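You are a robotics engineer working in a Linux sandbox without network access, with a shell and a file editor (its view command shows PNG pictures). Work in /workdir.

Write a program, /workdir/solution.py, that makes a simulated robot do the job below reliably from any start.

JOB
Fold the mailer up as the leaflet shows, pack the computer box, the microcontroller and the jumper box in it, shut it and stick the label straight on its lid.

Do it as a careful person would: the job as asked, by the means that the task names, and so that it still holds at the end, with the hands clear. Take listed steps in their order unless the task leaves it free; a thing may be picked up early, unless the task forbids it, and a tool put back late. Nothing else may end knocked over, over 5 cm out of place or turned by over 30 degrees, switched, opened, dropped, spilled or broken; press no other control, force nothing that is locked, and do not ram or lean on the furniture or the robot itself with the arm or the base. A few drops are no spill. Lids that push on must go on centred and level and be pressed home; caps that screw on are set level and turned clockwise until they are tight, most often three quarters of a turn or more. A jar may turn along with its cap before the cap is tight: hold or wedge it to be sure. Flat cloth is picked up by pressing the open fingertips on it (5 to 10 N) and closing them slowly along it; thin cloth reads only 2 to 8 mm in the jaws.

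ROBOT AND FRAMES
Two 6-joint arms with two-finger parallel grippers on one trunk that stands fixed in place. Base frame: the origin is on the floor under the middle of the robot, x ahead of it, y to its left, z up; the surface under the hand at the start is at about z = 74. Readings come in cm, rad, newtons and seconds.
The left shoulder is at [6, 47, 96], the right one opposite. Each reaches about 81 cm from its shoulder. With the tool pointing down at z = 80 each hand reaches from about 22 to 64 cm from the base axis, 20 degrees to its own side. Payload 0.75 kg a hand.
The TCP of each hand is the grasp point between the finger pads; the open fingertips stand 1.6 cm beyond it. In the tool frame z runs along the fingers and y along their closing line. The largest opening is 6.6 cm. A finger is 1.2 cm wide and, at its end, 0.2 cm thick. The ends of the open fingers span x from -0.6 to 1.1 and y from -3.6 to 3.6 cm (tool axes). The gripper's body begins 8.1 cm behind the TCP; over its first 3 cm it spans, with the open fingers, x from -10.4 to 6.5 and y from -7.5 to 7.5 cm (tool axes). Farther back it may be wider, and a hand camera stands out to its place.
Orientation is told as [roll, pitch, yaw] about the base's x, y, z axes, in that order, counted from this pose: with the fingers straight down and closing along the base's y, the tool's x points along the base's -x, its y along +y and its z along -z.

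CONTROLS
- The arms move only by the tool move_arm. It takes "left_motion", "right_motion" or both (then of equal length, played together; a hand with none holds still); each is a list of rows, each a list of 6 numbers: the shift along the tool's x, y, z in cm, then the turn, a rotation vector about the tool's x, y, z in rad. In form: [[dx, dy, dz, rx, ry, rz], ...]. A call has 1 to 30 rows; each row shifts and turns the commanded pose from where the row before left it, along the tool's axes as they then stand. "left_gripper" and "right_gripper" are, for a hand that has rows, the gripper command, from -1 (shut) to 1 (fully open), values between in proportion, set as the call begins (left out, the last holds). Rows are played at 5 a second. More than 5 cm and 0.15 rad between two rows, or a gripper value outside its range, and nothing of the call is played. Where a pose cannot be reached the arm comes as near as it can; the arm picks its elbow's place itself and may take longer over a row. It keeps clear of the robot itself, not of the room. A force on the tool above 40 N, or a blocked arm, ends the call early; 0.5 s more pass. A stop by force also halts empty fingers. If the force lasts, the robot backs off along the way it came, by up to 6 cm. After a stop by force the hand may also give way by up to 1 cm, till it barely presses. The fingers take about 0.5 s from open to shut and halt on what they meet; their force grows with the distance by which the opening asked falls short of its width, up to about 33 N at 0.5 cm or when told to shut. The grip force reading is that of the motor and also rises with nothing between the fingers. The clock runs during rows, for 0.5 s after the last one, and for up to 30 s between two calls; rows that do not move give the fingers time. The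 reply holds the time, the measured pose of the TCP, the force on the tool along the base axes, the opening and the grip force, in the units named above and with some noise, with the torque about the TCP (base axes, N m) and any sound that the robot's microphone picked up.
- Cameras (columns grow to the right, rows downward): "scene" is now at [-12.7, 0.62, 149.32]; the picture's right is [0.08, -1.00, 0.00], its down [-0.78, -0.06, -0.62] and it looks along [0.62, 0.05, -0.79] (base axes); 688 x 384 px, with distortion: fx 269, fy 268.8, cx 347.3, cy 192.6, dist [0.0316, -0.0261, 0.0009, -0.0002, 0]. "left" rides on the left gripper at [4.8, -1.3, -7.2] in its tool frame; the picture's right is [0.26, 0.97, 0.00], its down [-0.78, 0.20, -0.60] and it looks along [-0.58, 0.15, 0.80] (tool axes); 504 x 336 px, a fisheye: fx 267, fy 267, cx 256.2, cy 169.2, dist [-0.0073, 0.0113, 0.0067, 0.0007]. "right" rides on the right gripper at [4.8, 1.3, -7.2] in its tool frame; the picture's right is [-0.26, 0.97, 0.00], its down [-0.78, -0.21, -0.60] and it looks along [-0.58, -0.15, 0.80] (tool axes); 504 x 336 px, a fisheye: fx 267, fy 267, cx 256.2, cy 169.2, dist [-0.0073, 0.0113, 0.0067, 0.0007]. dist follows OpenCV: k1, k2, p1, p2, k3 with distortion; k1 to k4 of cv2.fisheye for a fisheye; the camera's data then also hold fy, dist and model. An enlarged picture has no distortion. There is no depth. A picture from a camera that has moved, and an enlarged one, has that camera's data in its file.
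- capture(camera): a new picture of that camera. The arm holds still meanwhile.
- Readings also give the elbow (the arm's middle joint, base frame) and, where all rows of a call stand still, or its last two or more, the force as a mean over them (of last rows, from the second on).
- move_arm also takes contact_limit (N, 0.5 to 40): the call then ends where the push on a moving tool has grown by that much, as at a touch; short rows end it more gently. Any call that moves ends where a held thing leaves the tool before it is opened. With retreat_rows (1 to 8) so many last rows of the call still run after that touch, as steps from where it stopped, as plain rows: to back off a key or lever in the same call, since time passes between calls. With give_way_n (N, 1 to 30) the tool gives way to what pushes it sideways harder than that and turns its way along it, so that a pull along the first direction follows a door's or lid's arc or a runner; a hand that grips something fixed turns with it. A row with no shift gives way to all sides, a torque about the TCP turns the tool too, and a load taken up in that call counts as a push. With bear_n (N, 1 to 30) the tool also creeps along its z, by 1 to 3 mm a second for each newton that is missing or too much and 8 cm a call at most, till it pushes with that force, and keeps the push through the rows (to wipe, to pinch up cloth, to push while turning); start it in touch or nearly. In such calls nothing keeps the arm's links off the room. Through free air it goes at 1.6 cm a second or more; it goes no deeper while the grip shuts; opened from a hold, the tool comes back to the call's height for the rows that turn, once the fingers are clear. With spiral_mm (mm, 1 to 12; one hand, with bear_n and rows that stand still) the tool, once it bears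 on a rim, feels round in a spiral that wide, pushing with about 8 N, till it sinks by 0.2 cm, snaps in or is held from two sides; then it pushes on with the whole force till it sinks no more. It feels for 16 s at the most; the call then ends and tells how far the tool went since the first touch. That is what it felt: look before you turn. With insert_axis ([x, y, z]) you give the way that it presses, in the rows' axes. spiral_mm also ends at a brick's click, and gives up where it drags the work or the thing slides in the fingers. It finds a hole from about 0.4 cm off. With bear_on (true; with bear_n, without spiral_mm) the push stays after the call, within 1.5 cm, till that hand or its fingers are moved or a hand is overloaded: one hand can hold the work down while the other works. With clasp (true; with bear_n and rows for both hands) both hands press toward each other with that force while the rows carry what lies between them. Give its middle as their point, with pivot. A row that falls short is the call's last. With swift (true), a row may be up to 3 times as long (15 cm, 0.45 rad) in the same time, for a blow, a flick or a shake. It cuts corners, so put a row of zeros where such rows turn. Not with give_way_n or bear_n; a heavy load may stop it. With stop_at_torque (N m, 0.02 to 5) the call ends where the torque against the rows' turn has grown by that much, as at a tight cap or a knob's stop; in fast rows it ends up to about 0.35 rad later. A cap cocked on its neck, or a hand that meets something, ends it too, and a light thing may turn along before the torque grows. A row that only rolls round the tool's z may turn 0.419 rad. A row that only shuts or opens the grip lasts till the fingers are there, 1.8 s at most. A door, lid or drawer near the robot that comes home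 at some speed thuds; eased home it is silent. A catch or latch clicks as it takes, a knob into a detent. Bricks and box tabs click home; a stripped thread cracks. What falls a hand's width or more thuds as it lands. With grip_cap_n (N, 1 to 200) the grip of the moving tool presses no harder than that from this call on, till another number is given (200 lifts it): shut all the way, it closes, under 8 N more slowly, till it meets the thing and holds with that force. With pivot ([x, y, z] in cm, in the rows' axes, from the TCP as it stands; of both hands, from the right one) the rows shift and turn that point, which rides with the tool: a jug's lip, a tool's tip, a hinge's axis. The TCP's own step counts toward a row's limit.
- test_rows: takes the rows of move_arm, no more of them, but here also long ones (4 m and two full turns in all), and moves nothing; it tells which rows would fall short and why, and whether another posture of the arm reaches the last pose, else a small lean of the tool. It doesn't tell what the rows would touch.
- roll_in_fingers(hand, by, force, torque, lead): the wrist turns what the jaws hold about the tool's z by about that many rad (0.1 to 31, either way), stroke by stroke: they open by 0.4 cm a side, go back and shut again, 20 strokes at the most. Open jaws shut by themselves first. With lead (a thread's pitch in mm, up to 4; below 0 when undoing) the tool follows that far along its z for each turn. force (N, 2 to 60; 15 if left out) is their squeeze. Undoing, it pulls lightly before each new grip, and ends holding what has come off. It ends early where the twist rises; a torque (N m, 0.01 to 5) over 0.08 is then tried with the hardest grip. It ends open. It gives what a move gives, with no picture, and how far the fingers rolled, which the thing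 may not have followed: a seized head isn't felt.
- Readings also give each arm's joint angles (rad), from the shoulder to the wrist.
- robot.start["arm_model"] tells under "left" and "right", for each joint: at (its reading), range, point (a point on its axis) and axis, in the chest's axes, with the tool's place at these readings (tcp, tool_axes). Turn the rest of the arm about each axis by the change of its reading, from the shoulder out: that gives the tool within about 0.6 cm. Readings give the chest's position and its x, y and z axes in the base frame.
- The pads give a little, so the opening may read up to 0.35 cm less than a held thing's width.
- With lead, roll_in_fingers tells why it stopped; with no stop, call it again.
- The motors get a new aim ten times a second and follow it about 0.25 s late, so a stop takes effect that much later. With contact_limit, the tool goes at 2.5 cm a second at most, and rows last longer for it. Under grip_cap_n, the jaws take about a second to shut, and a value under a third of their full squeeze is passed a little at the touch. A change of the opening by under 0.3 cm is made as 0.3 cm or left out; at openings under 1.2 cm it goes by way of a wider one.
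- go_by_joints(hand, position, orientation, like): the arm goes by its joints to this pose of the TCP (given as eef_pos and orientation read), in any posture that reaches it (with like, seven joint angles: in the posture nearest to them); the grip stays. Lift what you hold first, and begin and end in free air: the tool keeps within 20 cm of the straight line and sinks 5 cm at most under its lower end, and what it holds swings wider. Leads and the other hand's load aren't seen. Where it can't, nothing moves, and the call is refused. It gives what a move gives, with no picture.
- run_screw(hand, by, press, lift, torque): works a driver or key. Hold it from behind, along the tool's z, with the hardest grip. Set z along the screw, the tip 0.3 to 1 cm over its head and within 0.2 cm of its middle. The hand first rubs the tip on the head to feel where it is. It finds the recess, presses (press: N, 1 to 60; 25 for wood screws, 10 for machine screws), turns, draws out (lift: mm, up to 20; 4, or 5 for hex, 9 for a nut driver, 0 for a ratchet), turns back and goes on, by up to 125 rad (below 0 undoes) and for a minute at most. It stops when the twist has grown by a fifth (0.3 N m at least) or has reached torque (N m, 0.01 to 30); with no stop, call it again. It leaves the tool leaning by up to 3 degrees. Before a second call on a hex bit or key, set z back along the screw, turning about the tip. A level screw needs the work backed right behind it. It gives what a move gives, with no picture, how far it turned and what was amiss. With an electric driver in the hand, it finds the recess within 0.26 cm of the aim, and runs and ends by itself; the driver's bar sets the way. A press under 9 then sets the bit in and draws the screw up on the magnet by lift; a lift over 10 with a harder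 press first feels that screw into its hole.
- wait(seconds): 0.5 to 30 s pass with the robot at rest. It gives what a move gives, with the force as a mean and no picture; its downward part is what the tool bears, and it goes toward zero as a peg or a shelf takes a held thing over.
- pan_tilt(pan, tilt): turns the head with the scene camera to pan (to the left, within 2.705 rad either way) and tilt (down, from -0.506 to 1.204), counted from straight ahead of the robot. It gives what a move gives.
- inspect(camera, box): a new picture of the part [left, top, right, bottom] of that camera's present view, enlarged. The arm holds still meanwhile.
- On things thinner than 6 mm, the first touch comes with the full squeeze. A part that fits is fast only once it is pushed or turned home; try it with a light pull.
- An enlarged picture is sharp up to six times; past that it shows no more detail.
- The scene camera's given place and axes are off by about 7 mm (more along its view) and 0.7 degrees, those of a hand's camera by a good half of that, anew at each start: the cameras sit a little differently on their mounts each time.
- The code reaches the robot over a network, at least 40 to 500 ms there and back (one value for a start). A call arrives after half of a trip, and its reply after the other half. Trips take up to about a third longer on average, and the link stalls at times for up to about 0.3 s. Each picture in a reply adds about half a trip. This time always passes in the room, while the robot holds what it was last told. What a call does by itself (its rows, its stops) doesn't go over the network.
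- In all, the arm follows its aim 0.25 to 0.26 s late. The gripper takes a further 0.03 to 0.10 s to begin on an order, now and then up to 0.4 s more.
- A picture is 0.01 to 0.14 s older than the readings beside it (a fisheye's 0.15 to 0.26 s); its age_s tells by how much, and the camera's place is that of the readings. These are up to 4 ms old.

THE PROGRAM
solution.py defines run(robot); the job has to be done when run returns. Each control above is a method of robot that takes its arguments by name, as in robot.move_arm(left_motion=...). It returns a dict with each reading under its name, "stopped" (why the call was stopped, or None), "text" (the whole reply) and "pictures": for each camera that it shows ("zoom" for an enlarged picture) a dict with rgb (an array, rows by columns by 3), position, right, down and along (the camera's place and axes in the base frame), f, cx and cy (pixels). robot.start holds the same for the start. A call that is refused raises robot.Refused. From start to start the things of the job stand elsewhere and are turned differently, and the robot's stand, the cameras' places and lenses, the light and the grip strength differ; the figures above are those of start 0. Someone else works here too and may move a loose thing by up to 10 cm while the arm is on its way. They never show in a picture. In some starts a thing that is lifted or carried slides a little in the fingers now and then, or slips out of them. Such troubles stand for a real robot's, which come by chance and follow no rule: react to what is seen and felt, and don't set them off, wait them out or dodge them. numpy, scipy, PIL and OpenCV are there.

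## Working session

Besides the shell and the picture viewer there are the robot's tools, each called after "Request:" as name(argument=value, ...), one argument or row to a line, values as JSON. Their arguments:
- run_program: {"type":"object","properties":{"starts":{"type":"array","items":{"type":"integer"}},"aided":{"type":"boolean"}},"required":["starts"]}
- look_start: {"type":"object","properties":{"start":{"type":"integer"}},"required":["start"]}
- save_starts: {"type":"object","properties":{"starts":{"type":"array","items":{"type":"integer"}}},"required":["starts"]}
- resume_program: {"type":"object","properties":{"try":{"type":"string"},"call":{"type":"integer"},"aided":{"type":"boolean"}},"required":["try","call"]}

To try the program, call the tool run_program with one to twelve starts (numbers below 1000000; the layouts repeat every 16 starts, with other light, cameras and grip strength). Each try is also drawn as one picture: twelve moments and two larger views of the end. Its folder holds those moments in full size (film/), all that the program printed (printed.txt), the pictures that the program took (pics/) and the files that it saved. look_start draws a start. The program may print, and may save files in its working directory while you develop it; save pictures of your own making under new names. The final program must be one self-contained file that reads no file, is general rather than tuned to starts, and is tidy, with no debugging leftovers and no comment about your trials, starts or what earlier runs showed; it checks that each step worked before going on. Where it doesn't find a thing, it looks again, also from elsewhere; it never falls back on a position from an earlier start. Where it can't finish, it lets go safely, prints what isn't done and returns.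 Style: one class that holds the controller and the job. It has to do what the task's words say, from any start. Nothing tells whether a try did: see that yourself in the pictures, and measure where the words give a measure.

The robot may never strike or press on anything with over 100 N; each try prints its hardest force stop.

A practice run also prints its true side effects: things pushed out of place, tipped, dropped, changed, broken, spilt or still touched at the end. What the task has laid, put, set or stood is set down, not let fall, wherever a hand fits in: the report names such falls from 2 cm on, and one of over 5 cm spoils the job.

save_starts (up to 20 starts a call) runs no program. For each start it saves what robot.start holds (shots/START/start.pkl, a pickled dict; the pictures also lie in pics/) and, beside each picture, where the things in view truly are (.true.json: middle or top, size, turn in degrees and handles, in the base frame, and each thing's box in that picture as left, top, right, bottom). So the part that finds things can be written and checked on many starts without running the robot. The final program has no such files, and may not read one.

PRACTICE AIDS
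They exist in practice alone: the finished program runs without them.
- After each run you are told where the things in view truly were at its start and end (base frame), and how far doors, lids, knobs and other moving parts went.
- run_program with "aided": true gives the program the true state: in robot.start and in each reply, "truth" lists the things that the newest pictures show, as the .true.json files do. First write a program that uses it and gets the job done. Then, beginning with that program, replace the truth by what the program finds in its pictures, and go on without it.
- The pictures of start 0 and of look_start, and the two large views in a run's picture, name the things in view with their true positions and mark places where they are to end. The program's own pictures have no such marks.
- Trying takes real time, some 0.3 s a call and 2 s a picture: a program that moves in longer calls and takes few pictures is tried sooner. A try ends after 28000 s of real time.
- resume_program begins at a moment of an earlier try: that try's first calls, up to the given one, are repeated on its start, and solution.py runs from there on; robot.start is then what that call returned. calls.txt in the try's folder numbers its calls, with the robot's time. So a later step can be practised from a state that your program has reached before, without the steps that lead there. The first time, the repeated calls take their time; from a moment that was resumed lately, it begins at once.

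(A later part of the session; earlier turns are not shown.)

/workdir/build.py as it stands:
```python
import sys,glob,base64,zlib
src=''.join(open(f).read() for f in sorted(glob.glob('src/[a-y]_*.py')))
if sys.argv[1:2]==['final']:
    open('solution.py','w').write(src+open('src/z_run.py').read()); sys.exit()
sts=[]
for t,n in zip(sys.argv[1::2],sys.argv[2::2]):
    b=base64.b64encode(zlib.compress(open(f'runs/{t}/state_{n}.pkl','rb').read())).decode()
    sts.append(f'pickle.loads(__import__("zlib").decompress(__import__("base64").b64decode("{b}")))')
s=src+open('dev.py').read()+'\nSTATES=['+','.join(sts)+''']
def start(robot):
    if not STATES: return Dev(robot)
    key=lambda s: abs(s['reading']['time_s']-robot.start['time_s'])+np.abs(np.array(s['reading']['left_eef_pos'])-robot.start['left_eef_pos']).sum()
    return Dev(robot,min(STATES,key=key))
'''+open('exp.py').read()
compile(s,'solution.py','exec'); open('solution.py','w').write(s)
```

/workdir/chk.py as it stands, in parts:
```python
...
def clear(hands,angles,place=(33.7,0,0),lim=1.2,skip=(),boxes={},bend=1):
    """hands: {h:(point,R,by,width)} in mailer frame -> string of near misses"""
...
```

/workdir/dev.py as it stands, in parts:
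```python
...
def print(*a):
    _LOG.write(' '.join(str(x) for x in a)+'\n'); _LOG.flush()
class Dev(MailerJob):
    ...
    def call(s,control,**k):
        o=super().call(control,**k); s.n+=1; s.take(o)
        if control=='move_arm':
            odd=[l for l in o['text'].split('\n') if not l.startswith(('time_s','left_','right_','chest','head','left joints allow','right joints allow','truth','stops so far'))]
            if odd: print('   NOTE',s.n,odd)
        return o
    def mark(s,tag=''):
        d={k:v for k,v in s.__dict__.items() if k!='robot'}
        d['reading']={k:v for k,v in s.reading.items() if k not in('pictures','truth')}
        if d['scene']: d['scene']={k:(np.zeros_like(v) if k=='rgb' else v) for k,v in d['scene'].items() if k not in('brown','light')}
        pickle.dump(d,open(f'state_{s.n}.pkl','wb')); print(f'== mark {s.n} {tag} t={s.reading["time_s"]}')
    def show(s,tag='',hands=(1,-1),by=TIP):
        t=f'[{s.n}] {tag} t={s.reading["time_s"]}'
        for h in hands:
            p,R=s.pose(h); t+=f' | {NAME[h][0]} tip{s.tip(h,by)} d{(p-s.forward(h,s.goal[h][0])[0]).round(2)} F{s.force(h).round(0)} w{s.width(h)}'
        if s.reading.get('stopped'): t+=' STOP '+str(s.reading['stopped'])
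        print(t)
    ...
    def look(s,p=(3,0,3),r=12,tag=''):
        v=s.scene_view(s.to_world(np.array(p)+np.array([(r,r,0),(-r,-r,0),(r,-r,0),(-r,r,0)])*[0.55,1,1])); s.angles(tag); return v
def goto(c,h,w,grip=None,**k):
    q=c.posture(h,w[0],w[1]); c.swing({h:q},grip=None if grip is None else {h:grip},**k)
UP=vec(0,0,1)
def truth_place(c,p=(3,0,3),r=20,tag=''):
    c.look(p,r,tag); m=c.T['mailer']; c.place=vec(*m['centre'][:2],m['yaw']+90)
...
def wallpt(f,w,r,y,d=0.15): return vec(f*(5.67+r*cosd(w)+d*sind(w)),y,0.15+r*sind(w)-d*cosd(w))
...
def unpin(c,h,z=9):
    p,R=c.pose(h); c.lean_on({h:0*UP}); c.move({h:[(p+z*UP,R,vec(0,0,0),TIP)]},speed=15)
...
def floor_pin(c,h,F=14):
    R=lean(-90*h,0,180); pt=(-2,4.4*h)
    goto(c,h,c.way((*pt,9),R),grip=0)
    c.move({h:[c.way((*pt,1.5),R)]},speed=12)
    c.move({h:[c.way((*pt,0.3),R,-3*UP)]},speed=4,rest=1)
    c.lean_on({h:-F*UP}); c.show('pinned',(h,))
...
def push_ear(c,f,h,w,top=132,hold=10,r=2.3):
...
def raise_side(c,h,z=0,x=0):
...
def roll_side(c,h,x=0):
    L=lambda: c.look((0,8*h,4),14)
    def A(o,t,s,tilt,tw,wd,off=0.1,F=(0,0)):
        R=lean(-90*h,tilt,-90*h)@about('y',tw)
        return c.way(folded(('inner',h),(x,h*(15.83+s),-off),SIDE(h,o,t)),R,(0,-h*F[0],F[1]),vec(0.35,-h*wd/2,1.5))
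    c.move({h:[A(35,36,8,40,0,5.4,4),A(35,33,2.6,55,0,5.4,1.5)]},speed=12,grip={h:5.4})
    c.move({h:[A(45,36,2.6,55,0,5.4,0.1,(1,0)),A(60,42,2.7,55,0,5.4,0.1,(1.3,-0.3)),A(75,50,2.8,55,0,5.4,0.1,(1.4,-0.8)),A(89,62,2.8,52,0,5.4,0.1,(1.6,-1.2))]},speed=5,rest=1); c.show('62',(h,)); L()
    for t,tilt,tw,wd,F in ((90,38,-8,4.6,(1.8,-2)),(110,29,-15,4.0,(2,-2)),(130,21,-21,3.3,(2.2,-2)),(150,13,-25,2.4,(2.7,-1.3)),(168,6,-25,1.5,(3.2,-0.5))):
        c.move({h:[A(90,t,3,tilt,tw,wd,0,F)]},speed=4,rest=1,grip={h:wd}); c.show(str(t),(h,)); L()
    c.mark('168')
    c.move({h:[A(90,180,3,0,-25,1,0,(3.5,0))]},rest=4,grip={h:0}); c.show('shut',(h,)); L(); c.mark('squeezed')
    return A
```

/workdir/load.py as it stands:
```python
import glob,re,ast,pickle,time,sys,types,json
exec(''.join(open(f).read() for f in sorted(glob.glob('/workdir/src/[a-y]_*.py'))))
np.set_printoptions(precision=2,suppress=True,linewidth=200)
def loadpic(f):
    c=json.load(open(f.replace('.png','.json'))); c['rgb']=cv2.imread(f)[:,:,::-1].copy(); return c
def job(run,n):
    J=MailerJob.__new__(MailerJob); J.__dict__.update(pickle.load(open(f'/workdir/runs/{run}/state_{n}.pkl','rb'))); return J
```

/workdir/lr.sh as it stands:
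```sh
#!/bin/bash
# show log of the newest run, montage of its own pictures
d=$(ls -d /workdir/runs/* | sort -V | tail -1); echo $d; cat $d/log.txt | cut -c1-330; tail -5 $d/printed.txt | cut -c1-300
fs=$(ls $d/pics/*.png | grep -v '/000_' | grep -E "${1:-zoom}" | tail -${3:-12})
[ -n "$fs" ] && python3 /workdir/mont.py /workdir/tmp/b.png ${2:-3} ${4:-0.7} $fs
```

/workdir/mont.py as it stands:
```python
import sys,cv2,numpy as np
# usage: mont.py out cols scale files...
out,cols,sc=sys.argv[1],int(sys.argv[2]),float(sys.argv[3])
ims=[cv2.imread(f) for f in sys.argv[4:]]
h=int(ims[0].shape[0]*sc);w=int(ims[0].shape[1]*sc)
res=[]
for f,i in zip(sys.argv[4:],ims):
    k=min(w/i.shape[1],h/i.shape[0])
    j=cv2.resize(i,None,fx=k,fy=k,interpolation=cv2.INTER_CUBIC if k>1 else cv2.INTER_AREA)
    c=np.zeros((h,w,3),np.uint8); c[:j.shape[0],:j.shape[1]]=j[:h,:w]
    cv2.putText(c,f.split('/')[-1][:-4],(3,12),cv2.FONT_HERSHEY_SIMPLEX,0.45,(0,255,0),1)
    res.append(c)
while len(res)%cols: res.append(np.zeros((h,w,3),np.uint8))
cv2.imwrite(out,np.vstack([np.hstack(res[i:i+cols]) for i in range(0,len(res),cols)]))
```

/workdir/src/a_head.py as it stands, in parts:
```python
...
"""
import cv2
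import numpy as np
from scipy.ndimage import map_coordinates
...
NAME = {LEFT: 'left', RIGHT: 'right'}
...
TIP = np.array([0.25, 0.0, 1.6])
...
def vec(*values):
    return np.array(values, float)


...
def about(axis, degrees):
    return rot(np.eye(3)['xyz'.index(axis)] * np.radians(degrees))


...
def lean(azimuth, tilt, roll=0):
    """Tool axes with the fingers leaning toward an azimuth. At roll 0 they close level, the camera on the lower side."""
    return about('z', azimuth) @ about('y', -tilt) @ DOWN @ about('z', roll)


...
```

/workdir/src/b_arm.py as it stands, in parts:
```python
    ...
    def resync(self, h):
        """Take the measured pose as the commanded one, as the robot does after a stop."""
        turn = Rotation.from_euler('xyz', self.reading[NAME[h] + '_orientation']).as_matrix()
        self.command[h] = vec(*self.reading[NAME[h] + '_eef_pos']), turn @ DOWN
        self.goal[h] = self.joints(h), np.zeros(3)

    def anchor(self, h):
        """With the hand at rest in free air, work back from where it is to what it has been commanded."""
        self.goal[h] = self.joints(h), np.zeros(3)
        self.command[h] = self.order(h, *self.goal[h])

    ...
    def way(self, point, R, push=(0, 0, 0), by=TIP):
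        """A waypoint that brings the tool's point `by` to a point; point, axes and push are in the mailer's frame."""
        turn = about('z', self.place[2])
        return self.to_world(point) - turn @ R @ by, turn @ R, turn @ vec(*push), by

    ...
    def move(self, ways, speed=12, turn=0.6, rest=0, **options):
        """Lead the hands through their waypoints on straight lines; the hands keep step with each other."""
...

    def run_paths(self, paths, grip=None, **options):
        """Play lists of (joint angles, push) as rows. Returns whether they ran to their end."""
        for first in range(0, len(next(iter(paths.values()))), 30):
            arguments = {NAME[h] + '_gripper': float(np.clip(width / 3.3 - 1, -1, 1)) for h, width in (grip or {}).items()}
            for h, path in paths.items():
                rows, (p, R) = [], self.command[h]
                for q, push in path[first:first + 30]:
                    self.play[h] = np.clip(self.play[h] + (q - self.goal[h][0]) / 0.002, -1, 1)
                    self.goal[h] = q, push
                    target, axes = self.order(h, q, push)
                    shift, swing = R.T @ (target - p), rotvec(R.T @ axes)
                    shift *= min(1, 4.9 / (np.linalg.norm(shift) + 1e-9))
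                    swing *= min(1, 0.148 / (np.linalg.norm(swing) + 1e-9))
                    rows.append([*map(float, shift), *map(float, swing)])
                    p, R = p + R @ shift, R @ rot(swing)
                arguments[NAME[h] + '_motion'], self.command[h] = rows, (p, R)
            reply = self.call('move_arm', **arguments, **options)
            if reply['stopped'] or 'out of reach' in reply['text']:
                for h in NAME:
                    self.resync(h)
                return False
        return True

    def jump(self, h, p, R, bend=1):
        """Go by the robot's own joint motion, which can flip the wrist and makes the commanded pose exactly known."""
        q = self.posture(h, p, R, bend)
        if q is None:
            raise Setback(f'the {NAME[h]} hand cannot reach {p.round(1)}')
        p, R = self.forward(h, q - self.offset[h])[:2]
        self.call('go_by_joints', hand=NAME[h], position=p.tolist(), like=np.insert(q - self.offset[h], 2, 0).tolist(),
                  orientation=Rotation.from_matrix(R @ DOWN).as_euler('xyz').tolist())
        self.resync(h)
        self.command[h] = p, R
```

Request:
resume_program(
  try="043_start3",
  call=45,
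  aided=true,
)

```text
start 3: the program ran to its end; ended at 89 s after 26 calls; force stops 0; side effects: parcel left side is still touched; parcel left inner is still touched; picture: runs/045_start3/film.png
truly, at the start (base frame, cm): mailer middle [34.5, -0.3, 74.1], turned -94.0 degrees; computer box middle [49.2, 21.6, 74.8], turned -86.0 degrees; mailer inside top [34.9, -0.3, 74.3], turned -94.0 degrees; microcontroller middle [29.3, -25.9, 74.8], turned 1.0 degrees; jumper box middle [62.8, 24.2, 74.8], turned -38.0 degrees; label middle [47.9, -23.3, 81.6], turned -80.0 degrees; mailer left wall top middle [35.7, 15.2, 74.1], turned to 0.0 degrees (shut 90.0, open 0.0); mailer left outer wall middle [35.4, 11.7, 74.1], turned to -0.0 degrees (shut 90.0, open 0.0); mailer left inner wall middle [35.9, 18.6, 74.1], turned to 0.0 degrees (shut 90.0, open 0.0); mailer left back ear middle [44.0, 10.0, 74.1], turned to 0.0 degrees (shut 90.0, open 0.0); mailer left front ear middle [26.7, 11.4, 74.1], turned to -0.0 degrees (shut 90.0, open 0.0); mailer right inner wall middle [33.1, -19.1, 74.1], turned to 0.0 degrees (shut 90.0, open 0.0); mailer right wall top middle [33.4, -15.7, 74.1], turned to 0.0 degrees (shut 90.0, open 0.0); mailer right outer wall middle [33.6, -12.2, 74.1], turned to -0.0 degrees (shut 90.0, open 0.0); mailer left lid wing middle [52.7, 8.4, 74.1], turned to 0.0 degrees (shut 90.0, open 0.0); mailer back wall middle [43.3, -0.9, 74.1], turned to -0.0 degrees (shut 90.0, open 0.0)
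truly, at the end (base frame, cm): mailer middle [34.1, -1.5, 74.2], turned -91.0 degrees; computer box middle [49.2, 21.6, 74.8], turned -86.0 degrees; mailer inside top [34.5, -1.6, 74.3], turned -91.0 degrees; microcontroller middle [29.3, -25.9, 74.8], turned 1.0 degrees; jumper box middle [62.8, 24.2, 74.8], turned -38.0 degrees; label middle [47.9, -23.3, 81.6], turned -80.0 degrees; mailer left inner wall middle [34.2, 6.5, 78.8], turned to 134.0 degrees (shut 90.0, open 0.0); mailer left wall top middle [34.3, 8.7, 80.6], turned to 13.8 degrees (shut 90.0, open 0.0); mailer left outer wall middle [34.2, 8.0, 77.2], turned to 76.7 degrees (shut 90.0, open 0.0); mailer front wall middle [25.3, -1.4, 74.2], turned to 0.2 degrees (shut 90.0, open 0.0); mailer right outer wall middle [33.8, -13.5, 74.2], turned to 0.4 degrees (shut 90.0, open 0.0); mailer right front ear middle [25.2, -12.4, 74.2], turned to 0.5 degrees (shut 90.0, open 0.0); mailer left front ear middle [25.6, 9.6, 74.2], turned to 0.2 degrees (shut 90.0, open 0.0); mailer left back ear middle [42.9, 9.3, 74.2], turned to 0.2 degrees (shut 90.0, open 0.0); mailer right wall top middle [33.8, -17.0, 74.2], turned to -0.0 degrees (shut 90.0, open 0.0); mailer back wall middle [42.9, -1.7, 74.1], turned to -0.0 degrees (shut 90.0, open 0.0)
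truly, parts that move: mailer left wall top turns from 90 (shut) to 0 (open) degrees: 0 at the start, -0.2 to 25.5 on the way, 13.8 at the end; mailer left outer wall turns from 90 (shut) to 0 (open) degrees: -0 at the start, -0.1 to 103.7 on the way, 76.7 at the end; mailer left inner wall turns from 90 (shut) to 0 (open) degrees: 0 at the start, -0.2 to 154.4 on the way, 134 at the end; mailer left back ear turns from 90 (shut) to 0 (open) degrees: 0 at the start, 0 to 0.2 on the way, 0.2 at the end; mailer left front ear turns from 90 (shut) to 0 (open) degrees: -0 at the start, -0 to 0.2 on the way, 0.2 at the end; mailer right inner wall turns from 90 (shut) to 0 (open) degrees: 0 at the start, 0 to 0 on the way, 0 at the end; mailer right wall top turns from 90 (shut) to 0 (open) degrees: 0 at the start, 0 to 0 on the way, -0 at the end; mailer right outer wall turns from 90 (shut) to 0 (open) degrees: -0 at the start, -0 to 0.6 on the way, 0.4 at the end
```

```bash
cd /workdir; ./lr.sh zoom 4 12 0.55
```

```text
/workdir/runs/045_start3
[47] under t=65.9 | l tip[-0.26 17.41  0.64] d[-0.25  0.02 -0.11] F[-3.  2.  2.] w6.6
   [48]  mailer [33.8, -0.5, 74.1] -1.0 0 {'Lwall top': 4.9, 'Linner': 32.2}
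[49] 45 t=68.7 | l tip[-0.16 14.03  6.46] d[-0.19 -0.15 -0.05] F[-1.  1. -3.] w6.6
   [50]  mailer [33.8, -0.5, 74.1] -1.0 0 {'Lwall top': 9.9, 'Louter': 41.1, 'Linner': 41.3}
[51] 88 t=71.1 | l tip[-0.15  8.31  8.42] d[-0.18 -0.05 -0.  ] F[-4.  6.  2.] w6.6
   [52]  mailer [33.8, -0.5, 74.1] -1.0 0 {'Lwall top': 10.1, 'Louter': 82.7, 'Linner': 43.0}
   [54]  mailer [33.8, -0.5, 74.1] -1.0 0 {'Lwall top': 6.3, 'Louter': 38.3, 'Linner': 32.8}
== mark 54 raised t=73.8
[56] 62 t=79.2 | l tip[-0.18  7.92  6.47] d[-0.27 -0.13 -0.05] F[-4.  3.  3.] w5.4
   [57]  mailer [33.8, -0.5, 74.1] -1.0 0 {'Lwall top': 9.8, 'Louter': 91.7, 'Linner': 43.5}
[58] 90 t=80.7 | l tip[-0.16  7.04  6.12] d[-0.27 -0.32  0.33] F[ 0.  0. -1.] w4.64
   [59]  mailer [33.8, -0.5, 74.1] -1.0 0 {'Lwall top': 14.4, 'Louter': 96.9, 'Linner': 60.0}
[60] 110 t=82.0 | l tip[-0.23  6.81  5.58] d[-0.36 -0.5   0.42] F[-0.  0.  0.] w4.08
   [61]  mailer [33.8, -0.5, 74.1] -1.0 0 {'Lwall top': 18.1, 'Louter': 98.4, 'Linner': 75.8}
[62] 130 t=83.3 | l tip[-0.08  6.73  4.96] d[-0.22 -0.69  0.47] F[-2.  2.  5.] w3.28
   [63]  mailer [33.8, -0.5, 74.1] -1.0 0 {'Lwall top': 18.2, 'Louter': 103.7, 'Linner': 101.8}
[64] 150 t=84.6 | l tip[-0.22  7.01  4.29] d[-0.36 -0.67  0.36] F[-2.  3.  5.] w2.44
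   [65]  mailer [33.8, -0.5, 74.1] -1.0 0 {'Lwall top': 15.4, 'Louter': 101.7, 'Linner': 126.6}
   NOTE 66 ['stopped in row 2 (left hand): the held thing left the tool; the commanded pose is now the measured one']
[66] 168 t=86.3 | l tip[-0.18  7.31  4.12] d[0. 0. 0.] F[-1.  1.  1.] w1.52 STOP stopped in row 2 (left hand): the held thing left the tool; the commanded pose is now the measured one
   [67]  mailer [33.8, -0.5, 74.1] -1.0 0 {'Lwall top': 13.1, 'Louter': 102.5, 'Linner': 147.1}
== mark 67 168 t=86.3
[68] shut t=87.9 | l tip[0.06 7.65 4.27] d[-0.1  -0.79  0.86] F[-2.  5.  0.] w0.48
   [69]  mailer [34.1, -1.5, 74.2] -1.0 1 {'Lwall top': 25.5, 'Louter': 88.6, 'Linner': 154.4}
== mark 69 squeezed t=87.9
   [71]  mailer [34.1, -1.5, 74.2] -1.0 0 {'Lwall top': 13.8, 'Louter': 76.7, 'Linner': 134.0}
```

```bash
cd /workdir; python3 - <<'E'
s=open('src/b_arm.py').read()
old=s[s.index("            reply = self.call('move_arm', **arguments, **options)"):s.index("    def jump(")]
new='''            reply = self.call('move_arm', **arguments, **options)
            if 'left the tool' in (reply['stopped'] or '') and not carrying:
                done = first + int(re.search(r'row (\\d+)', reply['stopped']).group(1)) - 1
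                for h in paths:
                    self.resync(h)
                return self.run_paths({h: path[done:] for h, path in paths.items()}, grip, **options)
            if reply['stopped'] or 'out of reach' in reply['text']:
                for h in NAME:
                    self.resync(h)
                return False
        return True

'''
s=s.replace(old,new).replace("def run_paths(self, paths, grip=None, **options):","def run_paths(self, paths, grip=None, carrying=False, **options):")
open('src/b_arm.py','w').write(s)
s=open('src/a_head.py').read().replace('import cv2\n','import re\n\nimport cv2\n')
open('src/a_head.py','w').write(s)
s=open('dev.py').read()
s=s.replace("c.show(str(t),(h,)); L()","c.show(str(t)); L()").replace("c.show('shut',(h,))","c.show('shut')")
s+='''def repush(c,f,h,top=93):
    R=about('z',-f*h*15)@lean(-90*h,58,-90*h)
    A=lambda w,y=7.3,F=0: c.way(wallpt(f,w,4.3,y*h,0.8),R,(-f*F,0,0))
    c.move({h:[c.way((f*4,19*h,7),R),A(52,17),A(52)]},speed=12,grip={h:0})
    c.move({h:[A(70),A(top,F=2)]},speed=5,rest=2); c.show('repush',(h,)); c.look((0,0,4),16)
    c.move({h:[A(60),A(60,17),c.way((f*4,19*h,7),R)]},speed=12); c.look((0,0,4),16)
'''
open('dev.py','w').write(s)
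E
cat > t5.py <<'E'
from chk import *
h=1; place=(34,0,0)
for f in (1,-1):
  R=about('z',-f*h*15)@lean(-90*h,58,-90*h); print(R[:,2])
  for w,wa in ((52,67),(70,70),(93,93)):
    A={('wall',1):70,('wall',-1):70,('wall',f):wa,('ear',1,1):75,('ear',-1,1):80,('inner',1):35}
    print(f,w,clear({h:(wallpt(f,w,4.3,7.3,0.8),R,TIP,0)},A,place,skip=('base',),lim=1.5))
E
python3 t5.py
```

```text
[-0.22 -0.82 -0.53]
1 52 l[1.3 1.0 -0.7] rail/(wing,1):-1.2 f-1/(wing,1):-0.7 f-1/(wall,1):0.3 f-1/(ear,1,1):0.3 f+1/(wall,1):0.8 f+1/(ear,1,1):0.8 f-1/lid:1.2 cam/(wing,1):1.3 rail/table:1.5
1 70 l[1.3 1.0 -0.7] rail/(wing,1):-1.2 f-1/(wing,1):-1.2 f-1/(ear,1,1):-0.4 f-1/(wall,1):-0.4 f+1/(ear,1,1):-0.1 f+1/(wall,1):-0.1 f-1/lid:0.6 f+1/(wing,1):1.2 f+1/lid:1.5 rail/table:2.4
1 93 l[1.4 1.0 -0.7] f-1/(wing,1):-0.3 f-1/(ear,1,1):-0.1 f-1/(wall,1):-0.1 f+1/(ear,1,1):0.0 f+1/(wall,1):0.0 rail/(wing,1):0.6 f-1/lid:0.7 cam/(wing,1):0.8 f+1/(wing,1):1.2 f+1/lid:1.4
[ 0.22 -0.82 -0.53]
-1 52 l[2.8 0.9 -1.5] cam/DECK:-0.9 f-1/(wall,-1):0.3 f-1/(ear,-1,1):0.3 f+1/(ear,-1,1):0.9 f+1/(wall,-1):0.9 body/DECK:1.2 rail/table:1.5
-1 70 l[2.7 0.8 -1.5] f-1/(wall,-1):-0.4 f-1/(ear,-1,1):-0.4 f+1/(wall,-1):-0.0 f+1/(ear,-1,1):0.0 cam/DECK:0.1 rail/table:2.4
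-1 93 l[2.6 0.8 -1.4] f-1/(ear,-1,1):-0.0 f-1/(wall,-1):-0.0 f+1/(ear,-1,1):0.1 f+1/(wall,-1):0.1 rail/(inner,1):0.6 cam/DECK:1.9
```

```bash
cd /workdir; python3 - <<'E'
s=open('dev.py').read()
s=s[:s.index('def repush')]
s+='''def repush(c,f,h,top=94):
    if f<0:
        R=lean(-90*h,10,-90*h); A=lambda w,r=5.0,F=0: c.way(wallpt(f,w,r,5*h,0.9),R,(-f*F,0,0))
        c.move({h:[c.way((-3,16*h,11),R),A(50,9.5),A(50,6)]},speed=14,grip={h:0})
        c.move({h:[A(70),A(top,F=2)]},speed=5,rest=2); c.show('repush',(h,)); c.look((0,0,4),16)
        c.move({h:[A(60,6),A(60,10),c.way((-3,16*h,11),R)]},speed=12); c.look((0,0,4),16)
    else:
        R=lean(-90*h,50,-90*h); A=lambda w,y=6: c.way(wallpt(f,w,20.5,y*h,0.7),R)
        c.move({h:[c.way((0,19*h,20),R),A(58,17),A(58)]},speed=14,grip={h:0})
        c.move({h:[A(75),A(88),A(top+7)]},speed=8,rest=2); c.show('repush',(h,)); c.look((3,0,8),22)
        c.move({h:[A(85),A(66),A(66,17),c.way((0,21*h,12),R)]},speed=14); c.look((3,0,8),22)
'''
open('dev.py','w').write(s)
E
cat > exp.py <<'E'
def run(robot):
    c=start(robot); h=1
    c.move({h:c.way((0,17*h,12),lean(-90*h,10,-90*h))})
    repush(c,-1,h); repush(c,1,h); c.mark('repushed')
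    raise_side(c,h,0)
    A=roll_side(c,h)
    c.move({h:[A(90,180,3,0,-25,1,0)]},grip={h:3},rest=3); c.look((0,8*h,4),14)
E
python3 build.py 044_start3 138
```

```text
(no output)
```

Request:
resume_program(
  try="044_start3",
  call=138,
  aided=true,
)

```text
start 3: the program ran to its end; ended at 304 s after 38 calls; force stops 0; side effects: parcel is still touched; parcel left inner is still touched; picture: runs/046_start3/film.png
truly, at the start (base frame, cm): mailer middle [34.5, -0.3, 74.1], turned -94.0 degrees; computer box middle [49.2, 21.6, 74.8], turned -86.0 degrees; mailer inside top [34.9, -0.3, 74.3], turned -94.0 degrees; microcontroller middle [29.3, -25.9, 74.8], turned 1.0 degrees; jumper box middle [62.8, 24.2, 74.8], turned -38.0 degrees; label middle [47.9, -23.3, 81.6], turned -80.0 degrees; mailer left wall top middle [35.7, 15.2, 74.1], turned to 0.0 degrees (shut 90.0, open 0.0); mailer left outer wall middle [35.4, 11.7, 74.1], turned to -0.0 degrees (shut 90.0, open 0.0); mailer left inner wall middle [35.9, 18.6, 74.1], turned to 0.0 degrees (shut 90.0, open 0.0); mailer left back ear middle [44.0, 10.0, 74.1], turned to 0.0 degrees (shut 90.0, open 0.0); mailer left front ear middle [26.7, 11.4, 74.1], turned to -0.0 degrees (shut 90.0, open 0.0); mailer right inner wall middle [33.1, -19.1, 74.1], turned to 0.0 degrees (shut 90.0, open 0.0); mailer right wall top middle [33.4, -15.7, 74.1], turned to 0.0 degrees (shut 90.0, open 0.0); mailer right outer wall middle [33.6, -12.2, 74.1], turned to -0.0 degrees (shut 90.0, open 0.0); mailer left lid wing middle [52.7, 8.4, 74.1], turned to 0.0 degrees (shut 90.0, open 0.0); mailer back wall middle [43.3, -0.9, 74.1], turned to -0.0 degrees (shut 90.0, open 0.0)
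truly, at the end (base frame, cm): mailer middle [34.0, -0.9, 74.1], turned -90.0 degrees; computer box middle [49.2, 21.6, 74.8], turned -86.0 degrees; mailer inside top [34.4, -0.9, 74.3], turned -90.0 degrees; microcontroller middle [29.3, -25.9, 74.8], turned 1.0 degrees; jumper box middle [62.8, 24.2, 74.8], turned -38.0 degrees; label middle [47.9, -23.3, 81.6], turned -80.0 degrees; mailer left wall top middle [34.0, 7.9, 80.8], turned to 15.7 degrees (shut 90.0, open 0.0); mailer left inner wall middle [34.0, 5.5, 79.1], turned to 116.0 degrees (shut 90.0, open 0.0); mailer left outer wall middle [34.0, 8.0, 77.3], turned to 89.7 degrees (shut 90.0, open 0.0); mailer left front ear middle [29.4, 7.6, 77.9], turned to 89.4 degrees (shut 90.0, open 0.0); mailer left back ear middle [38.7, 7.6, 77.9], turned to 89.5 degrees (shut 90.0, open 0.0); mailer front wall middle [27.1, -0.9, 77.0], turned to 65.6 degrees (shut 90.0, open 0.0); mailer right front ear middle [27.1, -11.9, 76.9], turned to 0.2 degrees (shut 90.0, open 0.0); mailer right outer wall middle [34.0, -12.9, 74.2], turned to 0.2 degrees (shut 90.0, open 0.0); mailer back wall middle [41.0, -0.9, 77.0], turned to 64.9 degrees (shut 90.0, open 0.0); mailer right back ear middle [41.0, -11.9, 76.9], turned to -1.0 degrees (shut 90.0, open 0.0)
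truly, parts that move: mailer left wall top turns from 90 (shut) to 0 (open) degrees: 0 at the start, -0.1 to 16.6 on the way, 15.7 at the end; mailer left outer wall turns from 90 (shut) to 0 (open) degrees: -0 at the start, -0.1 to 101.5 on the way, 89.7 at the end; mailer left inner wall turns from 90 (shut) to 0 (open) degrees: 0 at the start, -0.1 to 119.9 on the way, 116 at the end; mailer left back ear turns from 90 (shut) to 0 (open) degrees: 0 at the start, -1.2 to 126.1 on the way, 89.5 at the end; mailer left front ear turns from 90 (shut) to 0 (open) degrees: -0 at the start, -0 to 141.3 on the way, 89.4 at the end; mailer right inner wall turns from 90 (shut) to 0 (open) degrees: 0 at the start, 0 to 0 on the way, -0 at the end; mailer right wall top turns from 90 (shut) to 0 (open) degrees: 0 at the start, 0 to 0.7 on the way, 0.6 at the end; mailer right outer wall turns from 90 (shut) to 0 (open) degrees: -0 at the start, -0 to 0.3 on the way, 0.2 at the end
```

```bash
cd /workdir; ./lr.sh zoom 4 12 0.55
```

```text
/workdir/runs/046_start3
   NOTE 141 ['left hand out of reach, approached as far as the arm can: row 3 (row 3: the arm would meet the other arm; short by 0.8 cm and 0.0 rad)']
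[141] repush t=261.5 | l tip[-8.51  4.98  4.6 ] d[0. 0. 0.] F[-4.  4.  4.] w0.0
   [142]  mailer [34.0, 0.3, 74.1] 0.0 0 {'Louter': 0.7, 'Lback ear': 74.3, 'Lfront ear': 83.8, 'back': 67.9, 'Rback ear': -1.1, 'front': 68.9}
   [144]  mailer [34.0, 0.3, 74.1] 0.0 0 {'Lwall top': 1.1, 'Linner': 35.6, 'Lback ear': 74.3, 'Lfront ear': 83.8, 'back': 67.9, 'Rback ear': -1.1, 'front': 69.0}
[146] repush t=271.0 | l tip[ 4.05  6.39 21.15] d[1.56 0.41 0.72] F[ 9. -3. -1.] w0.0
   [147]  mailer [33.9, 0.4, 74.1] 1.0 0 {'back': 85.3, 'Rback ear': -1.1, 'Rlid wing': -15.3, 'front': 69.0, 'lid': 13.7, 'tuck flap': 11.9}
   [149]  mailer [33.9, 0.4, 74.1] 1.0 0 {'Linner': 35.6, 'Lfront ear': 83.8, 'back': 75.7, 'Rback ear': -1.1, 'front': 69.0}
== mark 149 repushed t=274.7
[151] under t=278.2 | l tip[ 0.66 16.94  1.11] d[ 0.65 -0.38  0.38] F[-3.  3.  2.] w6.6
   [152]  mailer [33.9, 0.4, 74.1] 1.0 0 {'Lwall top': 2.9, 'Louter': 1.7, 'Linner': 38.2, 'Lback ear': 74.3, 'Lfront ear': 83.8, 'back': 75.7, 'Rback ear': -1.1, 'front': 69.0}
[153] 45 t=280.9 | l tip[ 0.57 13.59  6.95] d[ 0.54 -0.53  0.49] F[-1.  2. -4.] w6.6
   [154]  mailer [33.9, 0.4, 74.1] 1.0 0 {'Lwall top': 4.1, 'Louter': 48.7, 'Linner': 39.4, 'Lback ear': 74.4, 'Lfront ear': 83.8, 'back': 75.6, 'front': 69.0}
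[155] 88 t=283.3 | l tip[0.57 7.79 9.  ] d[ 0.53 -0.53  0.64] F[-4.  5.  1.] w6.6
   [156]  mailer [33.9, 0.4, 74.1] 1.0 0 {'Lwall top': 4.7, 'Louter': 85.9, 'Linner': 42.8, 'Lback ear': 87.9, 'Lfront ear': 87.8, 'front': 69.0, 'lid': 1.5}
   [158]  mailer [33.9, 0.4, 74.1] 1.0 0 {'Lwall top': 2.4, 'Linner': 36.1, 'Lback ear': 74.4, 'back': 71.4, 'Rback ear': -1.1, 'front': 69.0}
== mark 158 raised t=286.0
[160] 62 t=291.5 | l tip[0.63 7.45 7.08] d[ 0.53 -0.59  0.53] F[-2.  5.  2.] w5.4
   [161]  mailer [33.9, 0.4, 74.1] 1.0 0 {'Lwall top': 6.1, 'Louter': 90.0, 'Linner': 49.4, 'Lback ear': 89.6, 'Lfront ear': 89.6, 'back': 69.5, 'front': 69.0}
[162] 90 t=293.0 | l tip[0.73 6.84 6.39] d[ 0.61 -0.51  0.59] F[ 0.  2. -1.] w4.6 | r tip[-2.08 -4.76  0.28] d[-0.04  0.04  0.05] F[-1. -1. 17.] w0.0
   [163]  mailer [33.9, 0.4, 74.1] 1.0 0 {'Lwall top': 10.2, 'Louter': 95.4, 'Linner': 61.7, 'Lback ear': 105.2, 'Lfront ear': 104.8, 'back': 69.5, 'front': 69.0}
[164] 110 t=294.3 | l tip[0.82 6.75 5.93] d[ 0.69 -0.56  0.77] F[-1.  4.  1.] w4.0 | r tip[-2.08 -4.76  0.28] d[-0.04  0.04  0.05] F[-1. -2. 17.] w0.0
   [165]  mailer [34.0, 0.4, 74.1] 1.0 0 {'Lwall top': 13.7, 'Louter': 97.5, 'Linner': 73.5, 'Lback ear': 112.0, 'Lfront ear': 112.3, 'back': 67.9, 'front': 67.8}
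   NOTE 166 ['stopped in row 3 (left hand): the held thing left the tool; the commanded pose is now the measured one']
[167] 130 t=297.2 | l tip[0.66 6.85 5.47] d[ 0.52 -0.56  0.97] F[ 3. -1.  5.] w3.28 | r tip[-2.12 -4.75  0.23] d[-0.07  0.04  0.  ] F[1. 2. 0.] w0.0
   [168]  mailer [34.0, 0.1, 74.1] 0.0 0 {'Lwall top': 11.6, 'Louter': 95.8, 'Linner': 101.2, 'Lback ear': 103.2, 'Lfront ear': 103.5, 'back': 64.7, 'front': 65.4}
[169] 150 t=299.0 | l tip[0.54 6.53 5.61] d[ 0.37 -1.15  1.67] F[-2.  7. 13.] w2.56 | r tip[-2.09 -4.7   0.28] d[-0.04  0.09  0.05] F[ 1.  1. -0.] w0.0
   [170]  mailer [34.0, -0.5, 74.1] 0.0 0 {'Lwall top': 6.2, 'Louter': 94.0, 'Linner': 114.9, 'Lback ear': 98.9, 'Lfront ear': 99.3, 'back': 64.8, 'Rback ear': -1.1, 'front': 65.6}
[171] 168 t=300.6 | l tip[0.62 6.61 5.56] d[ 0.44 -1.42  1.99] F[-1.  5. 15.] w2.12 | r tip[-2.09 -4.7   0.28] d[-0.04  0.09  0.05] F[ 0.  0. -0.] w0.0
   [172]  mailer [34.0, -0.9, 74.1] 0.0 0 {'Lwall top': 11.4, 'Louter': 90.7, 'Linner': 119.8, 'Lback ear': 91.0, 'Lfront ear': 91.0, 'back': 64.8, 'front': 65.5}
== mark 172 168 t=300.6
[173] shut t=302.2 | l tip[0.61 6.62 5.56] d[ 0.44 -1.76  2.14] F[-2.  4. 14.] w2.12 | r tip[-2.   -4.75  0.28] d[0.04 0.04 0.05] F[-0.  1.  0.] w0.0
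   [174]  mailer [34.0, -0.9, 74.1] 0.0 0 {'Lwall top': 16.6, 'Louter': 90.2, 'Linner': 116.9, 'Lback ear': 90.5, 'Lfront ear': 90.5, 'back': 64.9, 'front': 65.6}
== mark 174 squeezed t=302.2
   [176]  mailer [34.0, -0.9, 74.1] 0.0 0 {'Lwall top': 15.6, 'Louter': 89.7, 'Linner': 116.1, 'Lback ear': 89.5, 'Lfront ear': 89.4, 'back': 64.9, 'Rback ear': -1.0, 'front': 65.6}
```

```bash
cd /workdir; grep -n -E "\b1(3[5-9]|[4-7][0-9])\.[0-9]\b" runs/0[0-3]*/log.txt runs/0[0-3]*/printed.txt 2>/dev/null | grep -E "ear|wall|lid|wing|tuck|inner|front|back" | grep -v "t=1[3-7][0-9]" | cut -c1-260 | head -30; python3 - <<'E'
import json
t=json.load(open('shots/3/pics/000_scene.true.json')); t=t['things'] if isinstance(t,dict) else t
for a in t:
    if a['name'] in('mailer front wall','mailer left inner wall','mailer left front ear','mailer lid','mailer tuck flap','mailer left lid wing','mailer'): print(a)
E
```

```text
runs/017_start3/log.txt:12:   [90] mailer [35.7, -0.3, 74.1] -86.0 0 {'Rinner': 0.7, 'Router': 137.2}
{'name': 'mailer', 'centre': [34.5, -0.3, 74.1], 'size': [17.6, 11.3, 0.3], 'yaw': -94.0, 'tilt': 0, 'foot_top_z': [74.0, 74.3], 'box': [282, 187, 338, 224]}
{'name': 'mailer left inner wall', 'centre': [35.9, 18.6, 74.1], 'handles': [[36.1, 20.9, 74.1]], 'moves': 'turns', 'axis': [1.0, -0.08, 0.0], 'pivot': [35.7, 15.5, 74.1], 'now': 0.0, 'shut_open': [90.0, 0.0], 'box': [238, 196, 260, 226]}
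{'name': 'mailer left front ear', 'centre': [26.7, 11.4, 74.1], 'handles': [[27.2, 13.3, 74.1]], 'moves': 'turns', 'axis': [1.0, -0.08, 0.0], 'pivot': [26.3, 8.9, 74.1], 'now': -0.0, 'shut_open': [90.0, 0.0], 'box': [265, 224, 283, 241]}
{'name': 'mailer left lid wing', 'centre': [52.7, 8.4, 74.1], 'handles': [[54.0, 10.6, 74.1]], 'moves': 'turns', 'axis': [1.0, -0.08, 0.0], 'pivot': [52.3, 6.1, 74.1], 'now': 0.0, 'shut_open': [90.0, 0.0], 'box': [269, 156, 285, 178]}
```

View /workdir/tmp/b.png

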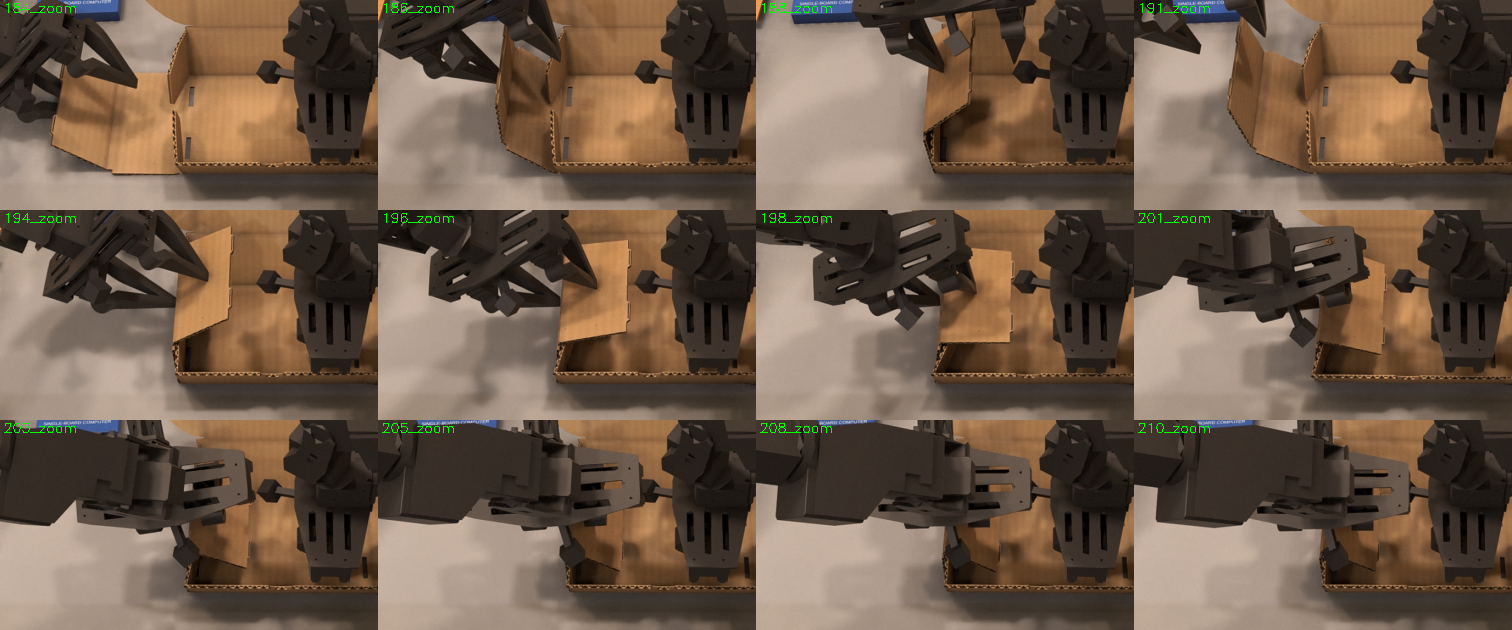

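```bash
cd /workdir; cut -c1-200 runs/017_start3/log.txt | tail -16; tail -28 runs/017_start3/solution.py | cut -c1-220
```

```text
   touch left [0.72 6.52 1.64] [-2.3  2.4 17.2]
[77] a80 t=111.9 | r tip[ 0.46 -9.79  5.43] d[ 0.46 -0.07  0.5 ] F[-1. -3.  1.] w0.0
   [78] mailer [35.7, -0.3, 74.1] -86.0 0 {'Rinner': 1.4, 'Rwall top': 1.8, 'Router': 78.0}
   [80] mailer [35.7, -0.3, 74.1] -86.0 0 {'Rinner': 1.4, 'Rwall top': 1.4, 'Router': 37.5}
[81] a100 t=117.8 | r tip[ 0.37 -7.97  5.29] d[0.35 0.01 0.36] F[-2. -2. -1.] w0.0
   [82] mailer [35.7, -0.3, 74.1] -86.0 0 {'Rinner': 1.1, 'Rwall top': 1.6, 'Router': 97.4}
   [84] mailer [35.7, -0.3, 74.1] -86.0 0 {'Rinner': 1.0, 'Rwall top': 1.4, 'Router': 47.1}
[85] a120 t=124.7 | r tip[ 1.22 -6.23  5.16] d[1.17 0.14 0.82] F[ 0. -2.  6.] w0.0
   [86] mailer [35.7, -0.3, 74.1] -86.0 0 {'Rinner': 0.9, 'Rwall top': 1.0, 'Router': 114.2}
   [88] mailer [35.7, -0.3, 74.1] -86.0 0 {'Rinner': 0.8, 'Rwall top': 1.0, 'Router': 56.3}
[89] a140 t=131.5 | r tip[ 0.   -4.79  3.28] d[-0.02  0.21  0.07] F[-4. -5.  2.] w0.0
   [90] mailer [35.7, -0.3, 74.1] -86.0 0 {'Rinner': 0.7, 'Router': 137.2}
   [92] mailer [35.7, -0.3, 74.1] -86.0 0 {'Rinner': 0.7, 'Router': 69.3}
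[93] a160 t=137.8 | r tip[ 0.63 -4.42  2.83] d[ 0.64 -0.25  1.12] F[ -8. -15.  16.] w0.0
   [94] mailer [35.7, -0.2, 74.1] -86.0 0 {'Router': 142.2}
   [96] mailer [35.7, -0.2, 74.1] -86.0 0 {'Router': 86.9}
    def cap(s,c):
        o=s.call('capture',camera=c); s.save(); return o['pictures'][c]
    def zoom(s,c,box):
        o=s.call('inspect',camera=c,box=[int(b) for b in box]); s.save(); return o['pictures']['zoom']
    def head(s,pan,tilt):
        s.call('pan_tilt',pan=pan,tilt=tilt); s.x['scene']={k:v for k,v in s.cap('scene').items() if k!='rgb'}
    def look(s,p=(3,0,3),w=200,M=True):
        if M: o,Q=s.x['M']; p=o+Q@V(*p)
        u,v=project(s.x['scene'],V(*p))[0]; h=w*0.558
        z=s.zoom('scene',[max(0,u-w/2),max(0,v-h/2),min(688,u+w/2),min(384,v+h/2)]); 
        if 'mailer' in s.T: s.angles()
        return z

STATE=pickle.loads(__import__("zlib").decompress(__import__("base64").b64decode("eJztWXlwFFUan8kFhIAJAQyIMIhACCSakIQzdpMAHQkECaCwi0w6mZ70hMl0mOkhCYeiFBKwPZCm0KwiIHIoi2GxWHFdesBCxBUE5BAPTrkJINdyLvv6HT33JFFry3LtP0hPf+973/X
def run(robot):
    c=Ctl(robot,STATE); c.setM()
    RL=aim(-70,30,0); t=c.tip('left'); RL2=aim(-80,50,0)
    c.go('left',[c.P(t+V(0,0,3),RL),c.P((0,7.5,3),RL2)]); t=c.touch('left',0,7.5,RL2,z=0.3,F=5)
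    def RR(t): return axes(aim(90,t)[:,2],x=(-1,0,0))
    def arc(a,r): return (0,-8.83-r*np.cos(np.radians(a)),r*np.sin(np.radians(a)))
    c.go('right',[c.P((0,-24,4),RR(50)),],-1,hold=2)
    c.go('right',[c.P((0,-19.5,2.8),RR(50)),c.P(arc(35,11),RR(60))])
    for A in (80,100,120,140,160):
        tl=lambda a: 60 if a<70 else max(10,60-(a-70)*0.9)
        rr=lambda a: 11 if a<45 else max(5,11-(a-45)*0.2)
        a0=35 if A==80 else A-50
        c.go('right',[c.P(arc(a,rr(a)),RR(tl(a))) for a in np.linspace(a0,A,6)],speed=8,hold=1); c.show(f'a{A}',['right']); c.look((0,-8,5),110)
        c.go('right',[c.P(arc(a,rr(a)),RR(tl(a))) for a in np.linspace(A,A-70 if A>100 else 35,5)],speed=8,hold=1); c.look((0,-8,5),110)
```

```bash
cd /workdir
python3 - <<'E'
s=open('src/b_arm.py').read()
old=s[s.index("            if 'left the tool' in"):s.index("    def jump(")]
new='''            if reply['stopped']:
                holds = {h: self.goal[h] for h in NAME if h not in paths}
                for h in NAME:
                    self.resync(h)
                if carrying or 'left the tool' not in reply['stopped']:
                    return False
                done = first + int(re.search(r'row (\\d+)', reply['stopped']).group(1)) - 1
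                paths = {h: path[done:] for h, path in paths.items()}
                count = len(next(iter(paths.values())))
                return self.run_paths({**paths, **{h: [goal] * count for h, goal in holds.items()}}, grip, **options)
            if 'out of reach' in reply['text']:
                for h in paths:
                    self.anchor(h)
                return False
        return True

'''
s=s.replace(old,new)
open('src/b_arm.py','w').write(s)
s=open('dev.py').read()
s+='''def brace(c,h,F=14,w0=67):
    R=lean(-90*h,62,0); by=vec(1.26,0,0.3)
    W=lambda z,f=0,y=9.2: c.way((0,y*h,z),R,-f*UP,by)
    goto(c,h,W(10,0,11),grip=6.6)
    c.move({h:[W(7.4)]}); c.move({h:[W(6.6,3),W(6.5,F*0.7)]},speed=3,rest=1); c.show('on ears',(h,),by); c.look((0,0,4),16)
    for wd,z in ((5,6.3),(3.5,6.0),(2.2,5.65)):
        c.move({h:[W(z,F)]},speed=3,rest=1,grip={h:wd}); c.show(f'brace {wd}',(h,),by); c.look((0,0,4),16)
'''
open('dev.py','w').write(s)
E
cat > exp.py <<'E'
def run(robot):
    c=start(robot); h=1
    raise_side(c,h,0)
    unpin(c,-h,12); c.move({-h:c.way((-3,-19*h,10),lean(90*h,40,90*h+90))})
    c.move({h:c.way((0,12*h,17),lean(-90*h,10,-90*h))}); floor_pin(c,h); truth_place(c)
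    goto(c,-h,c.way((-6,-19*h,8),lean(90*h,52,90*h)))
    push_ear(c,-1,-h,67); c.move({-h:c.way((3,-19*h,5),lean(90*h,52,90*h))}); push_ear(c,1,-h,67); truth_place(c)
    unpin(c,h,13); goto(c,h,c.way((0,21*h,14),lean(-90*h,30,-90*h))); c.move({-h:c.way((0,-17*h,12),lean(90*h,52,90*h))}); truth_place(c); c.mark('four ears')
    brace(c,-h); c.mark('braced')
    A=roll_side(c,h)
    c.move({h:[A(90,180,3,0,-25,1,0)]},grip={h:3},rest=3); c.look((0,8*h,4),14)
E
python3 build.py 044_start3 138
```

```text
(no output)
```

Request:
resume_program(
  try="044_start3",
  call=138,
  aided=true,
)

```text
start 3: the program ran to its end; ended at 353 s after 65 calls; force stops 0; side effects: parcel left inner is still touched; parcel right front ear is still touched; parcel right back ear is still touched; picture: runs/047_start3/film.png
truly, at the start (base frame, cm): mailer middle [34.5, -0.3, 74.1], turned -94.0 degrees; computer box middle [49.2, 21.6, 74.8], turned -86.0 degrees; mailer inside top [34.9, -0.3, 74.3], turned -94.0 degrees; microcontroller middle [29.3, -25.9, 74.8], turned 1.0 degrees; jumper box middle [62.8, 24.2, 74.8], turned -38.0 degrees; label middle [47.9, -23.3, 81.6], turned -80.0 degrees; mailer left wall top middle [35.7, 15.2, 74.1], turned to 0.0 degrees (shut 90.0, open 0.0); mailer left outer wall middle [35.4, 11.7, 74.1], turned to -0.0 degrees (shut 90.0, open 0.0); mailer left inner wall middle [35.9, 18.6, 74.1], turned to 0.0 degrees (shut 90.0, open 0.0); mailer left back ear middle [44.0, 10.0, 74.1], turned to 0.0 degrees (shut 90.0, open 0.0); mailer left front ear middle [26.7, 11.4, 74.1], turned to -0.0 degrees (shut 90.0, open 0.0); mailer right inner wall middle [33.1, -19.1, 74.1], turned to 0.0 degrees (shut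 90.0, open 0.0); mailer right wall top middle [33.4, -15.7, 74.1], turned to 0.0 degrees (shut 90.0, open 0.0); mailer right outer wall middle [33.6, -12.2, 74.1], turned to -0.0 degrees (shut 90.0, open 0.0); mailer left lid wing middle [52.7, 8.4, 74.1], turned to 0.0 degrees (shut 90.0, open 0.0); mailer back wall middle [43.3, -0.9, 74.1], turned to -0.0 degrees (shut 90.0, open 0.0)
truly, at the end (base frame, cm): mailer middle [34.1, 0.0, 74.1], turned -90.0 degrees; computer box middle [49.2, 21.6, 74.8], turned -86.0 degrees; mailer inside top [34.5, 0.0, 74.3], turned -90.0 degrees; microcontroller middle [29.3, -25.9, 74.8], turned 1.0 degrees; jumper box middle [62.8, 24.2, 74.8], turned -38.0 degrees; label middle [49.4, -21.2, 81.5], turned -84.0 degrees; mailer left wall top middle [34.1, 8.6, 80.7], turned to 35.8 degrees (shut 90.0, open 0.0); mailer left inner wall middle [34.1, 7.1, 78.2], turned to 119.1 degrees (shut 90.0, open 0.0); mailer left outer wall middle [34.1, 8.8, 77.3], turned to 89.8 degrees (shut 90.0, open 0.0); mailer left front ear middle [31.0, 8.5, 77.1], turned to 89.5 degrees (shut 90.0, open 0.0); mailer right front ear middle [30.9, -8.6, 77.1], turned to 88.6 degrees (shut 90.0, open 0.0); mailer right back ear middle [37.8, -9.0, 77.6], turned to 78.6 degrees (shut 90.0, open 0.0); mailer left back ear middle [37.8, 8.5, 77.6], turned to 89.5 degrees (shut 90.0, open 0.0); mailer right outer wall middle [34.1, -12.0, 74.2], turned to 0.7 degrees (shut 90.0, open 0.0); mailer right wall top middle [34.1, -15.5, 74.2], turned to 0.6 degrees (shut 90.0, open 0.0); mailer front wall middle [28.4, 0.0, 77.3], turned to 90.4 degrees (shut 90.0, open 0.0)
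truly, parts that move: mailer left wall top turns from 90 (shut) to 0 (open) degrees: 0 at the start, 0 to 48.7 on the way, 35.8 at the end; mailer left outer wall turns from 90 (shut) to 0 (open) degrees: -0 at the start, -0 to 90.4 on the way, 89.8 at the end; mailer left inner wall turns from 90 (shut) to 0 (open) degrees: 0 at the start, 0 to 129.2 on the way, 119.1 at the end; mailer left back ear turns from 90 (shut) to 0 (open) degrees: 0 at the start, 0 to 90.1 on the way, 89.5 at the end; mailer left front ear turns from 90 (shut) to 0 (open) degrees: -0 at the start, -0 to 90.1 on the way, 89.5 at the end; mailer right inner wall turns from 90 (shut) to 0 (open) degrees: 0 at the start, 0 to 0 on the way, -0 at the end; mailer right wall top turns from 90 (shut) to 0 (open) degrees: 0 at the start, 0 to 0.6 on the way, 0.6 at the end; mailer right outer wall turns from 90 (shut) to 0 (open) degrees: -0 at the start, -0 to 0.7 on the way, 0.7 at the end
```

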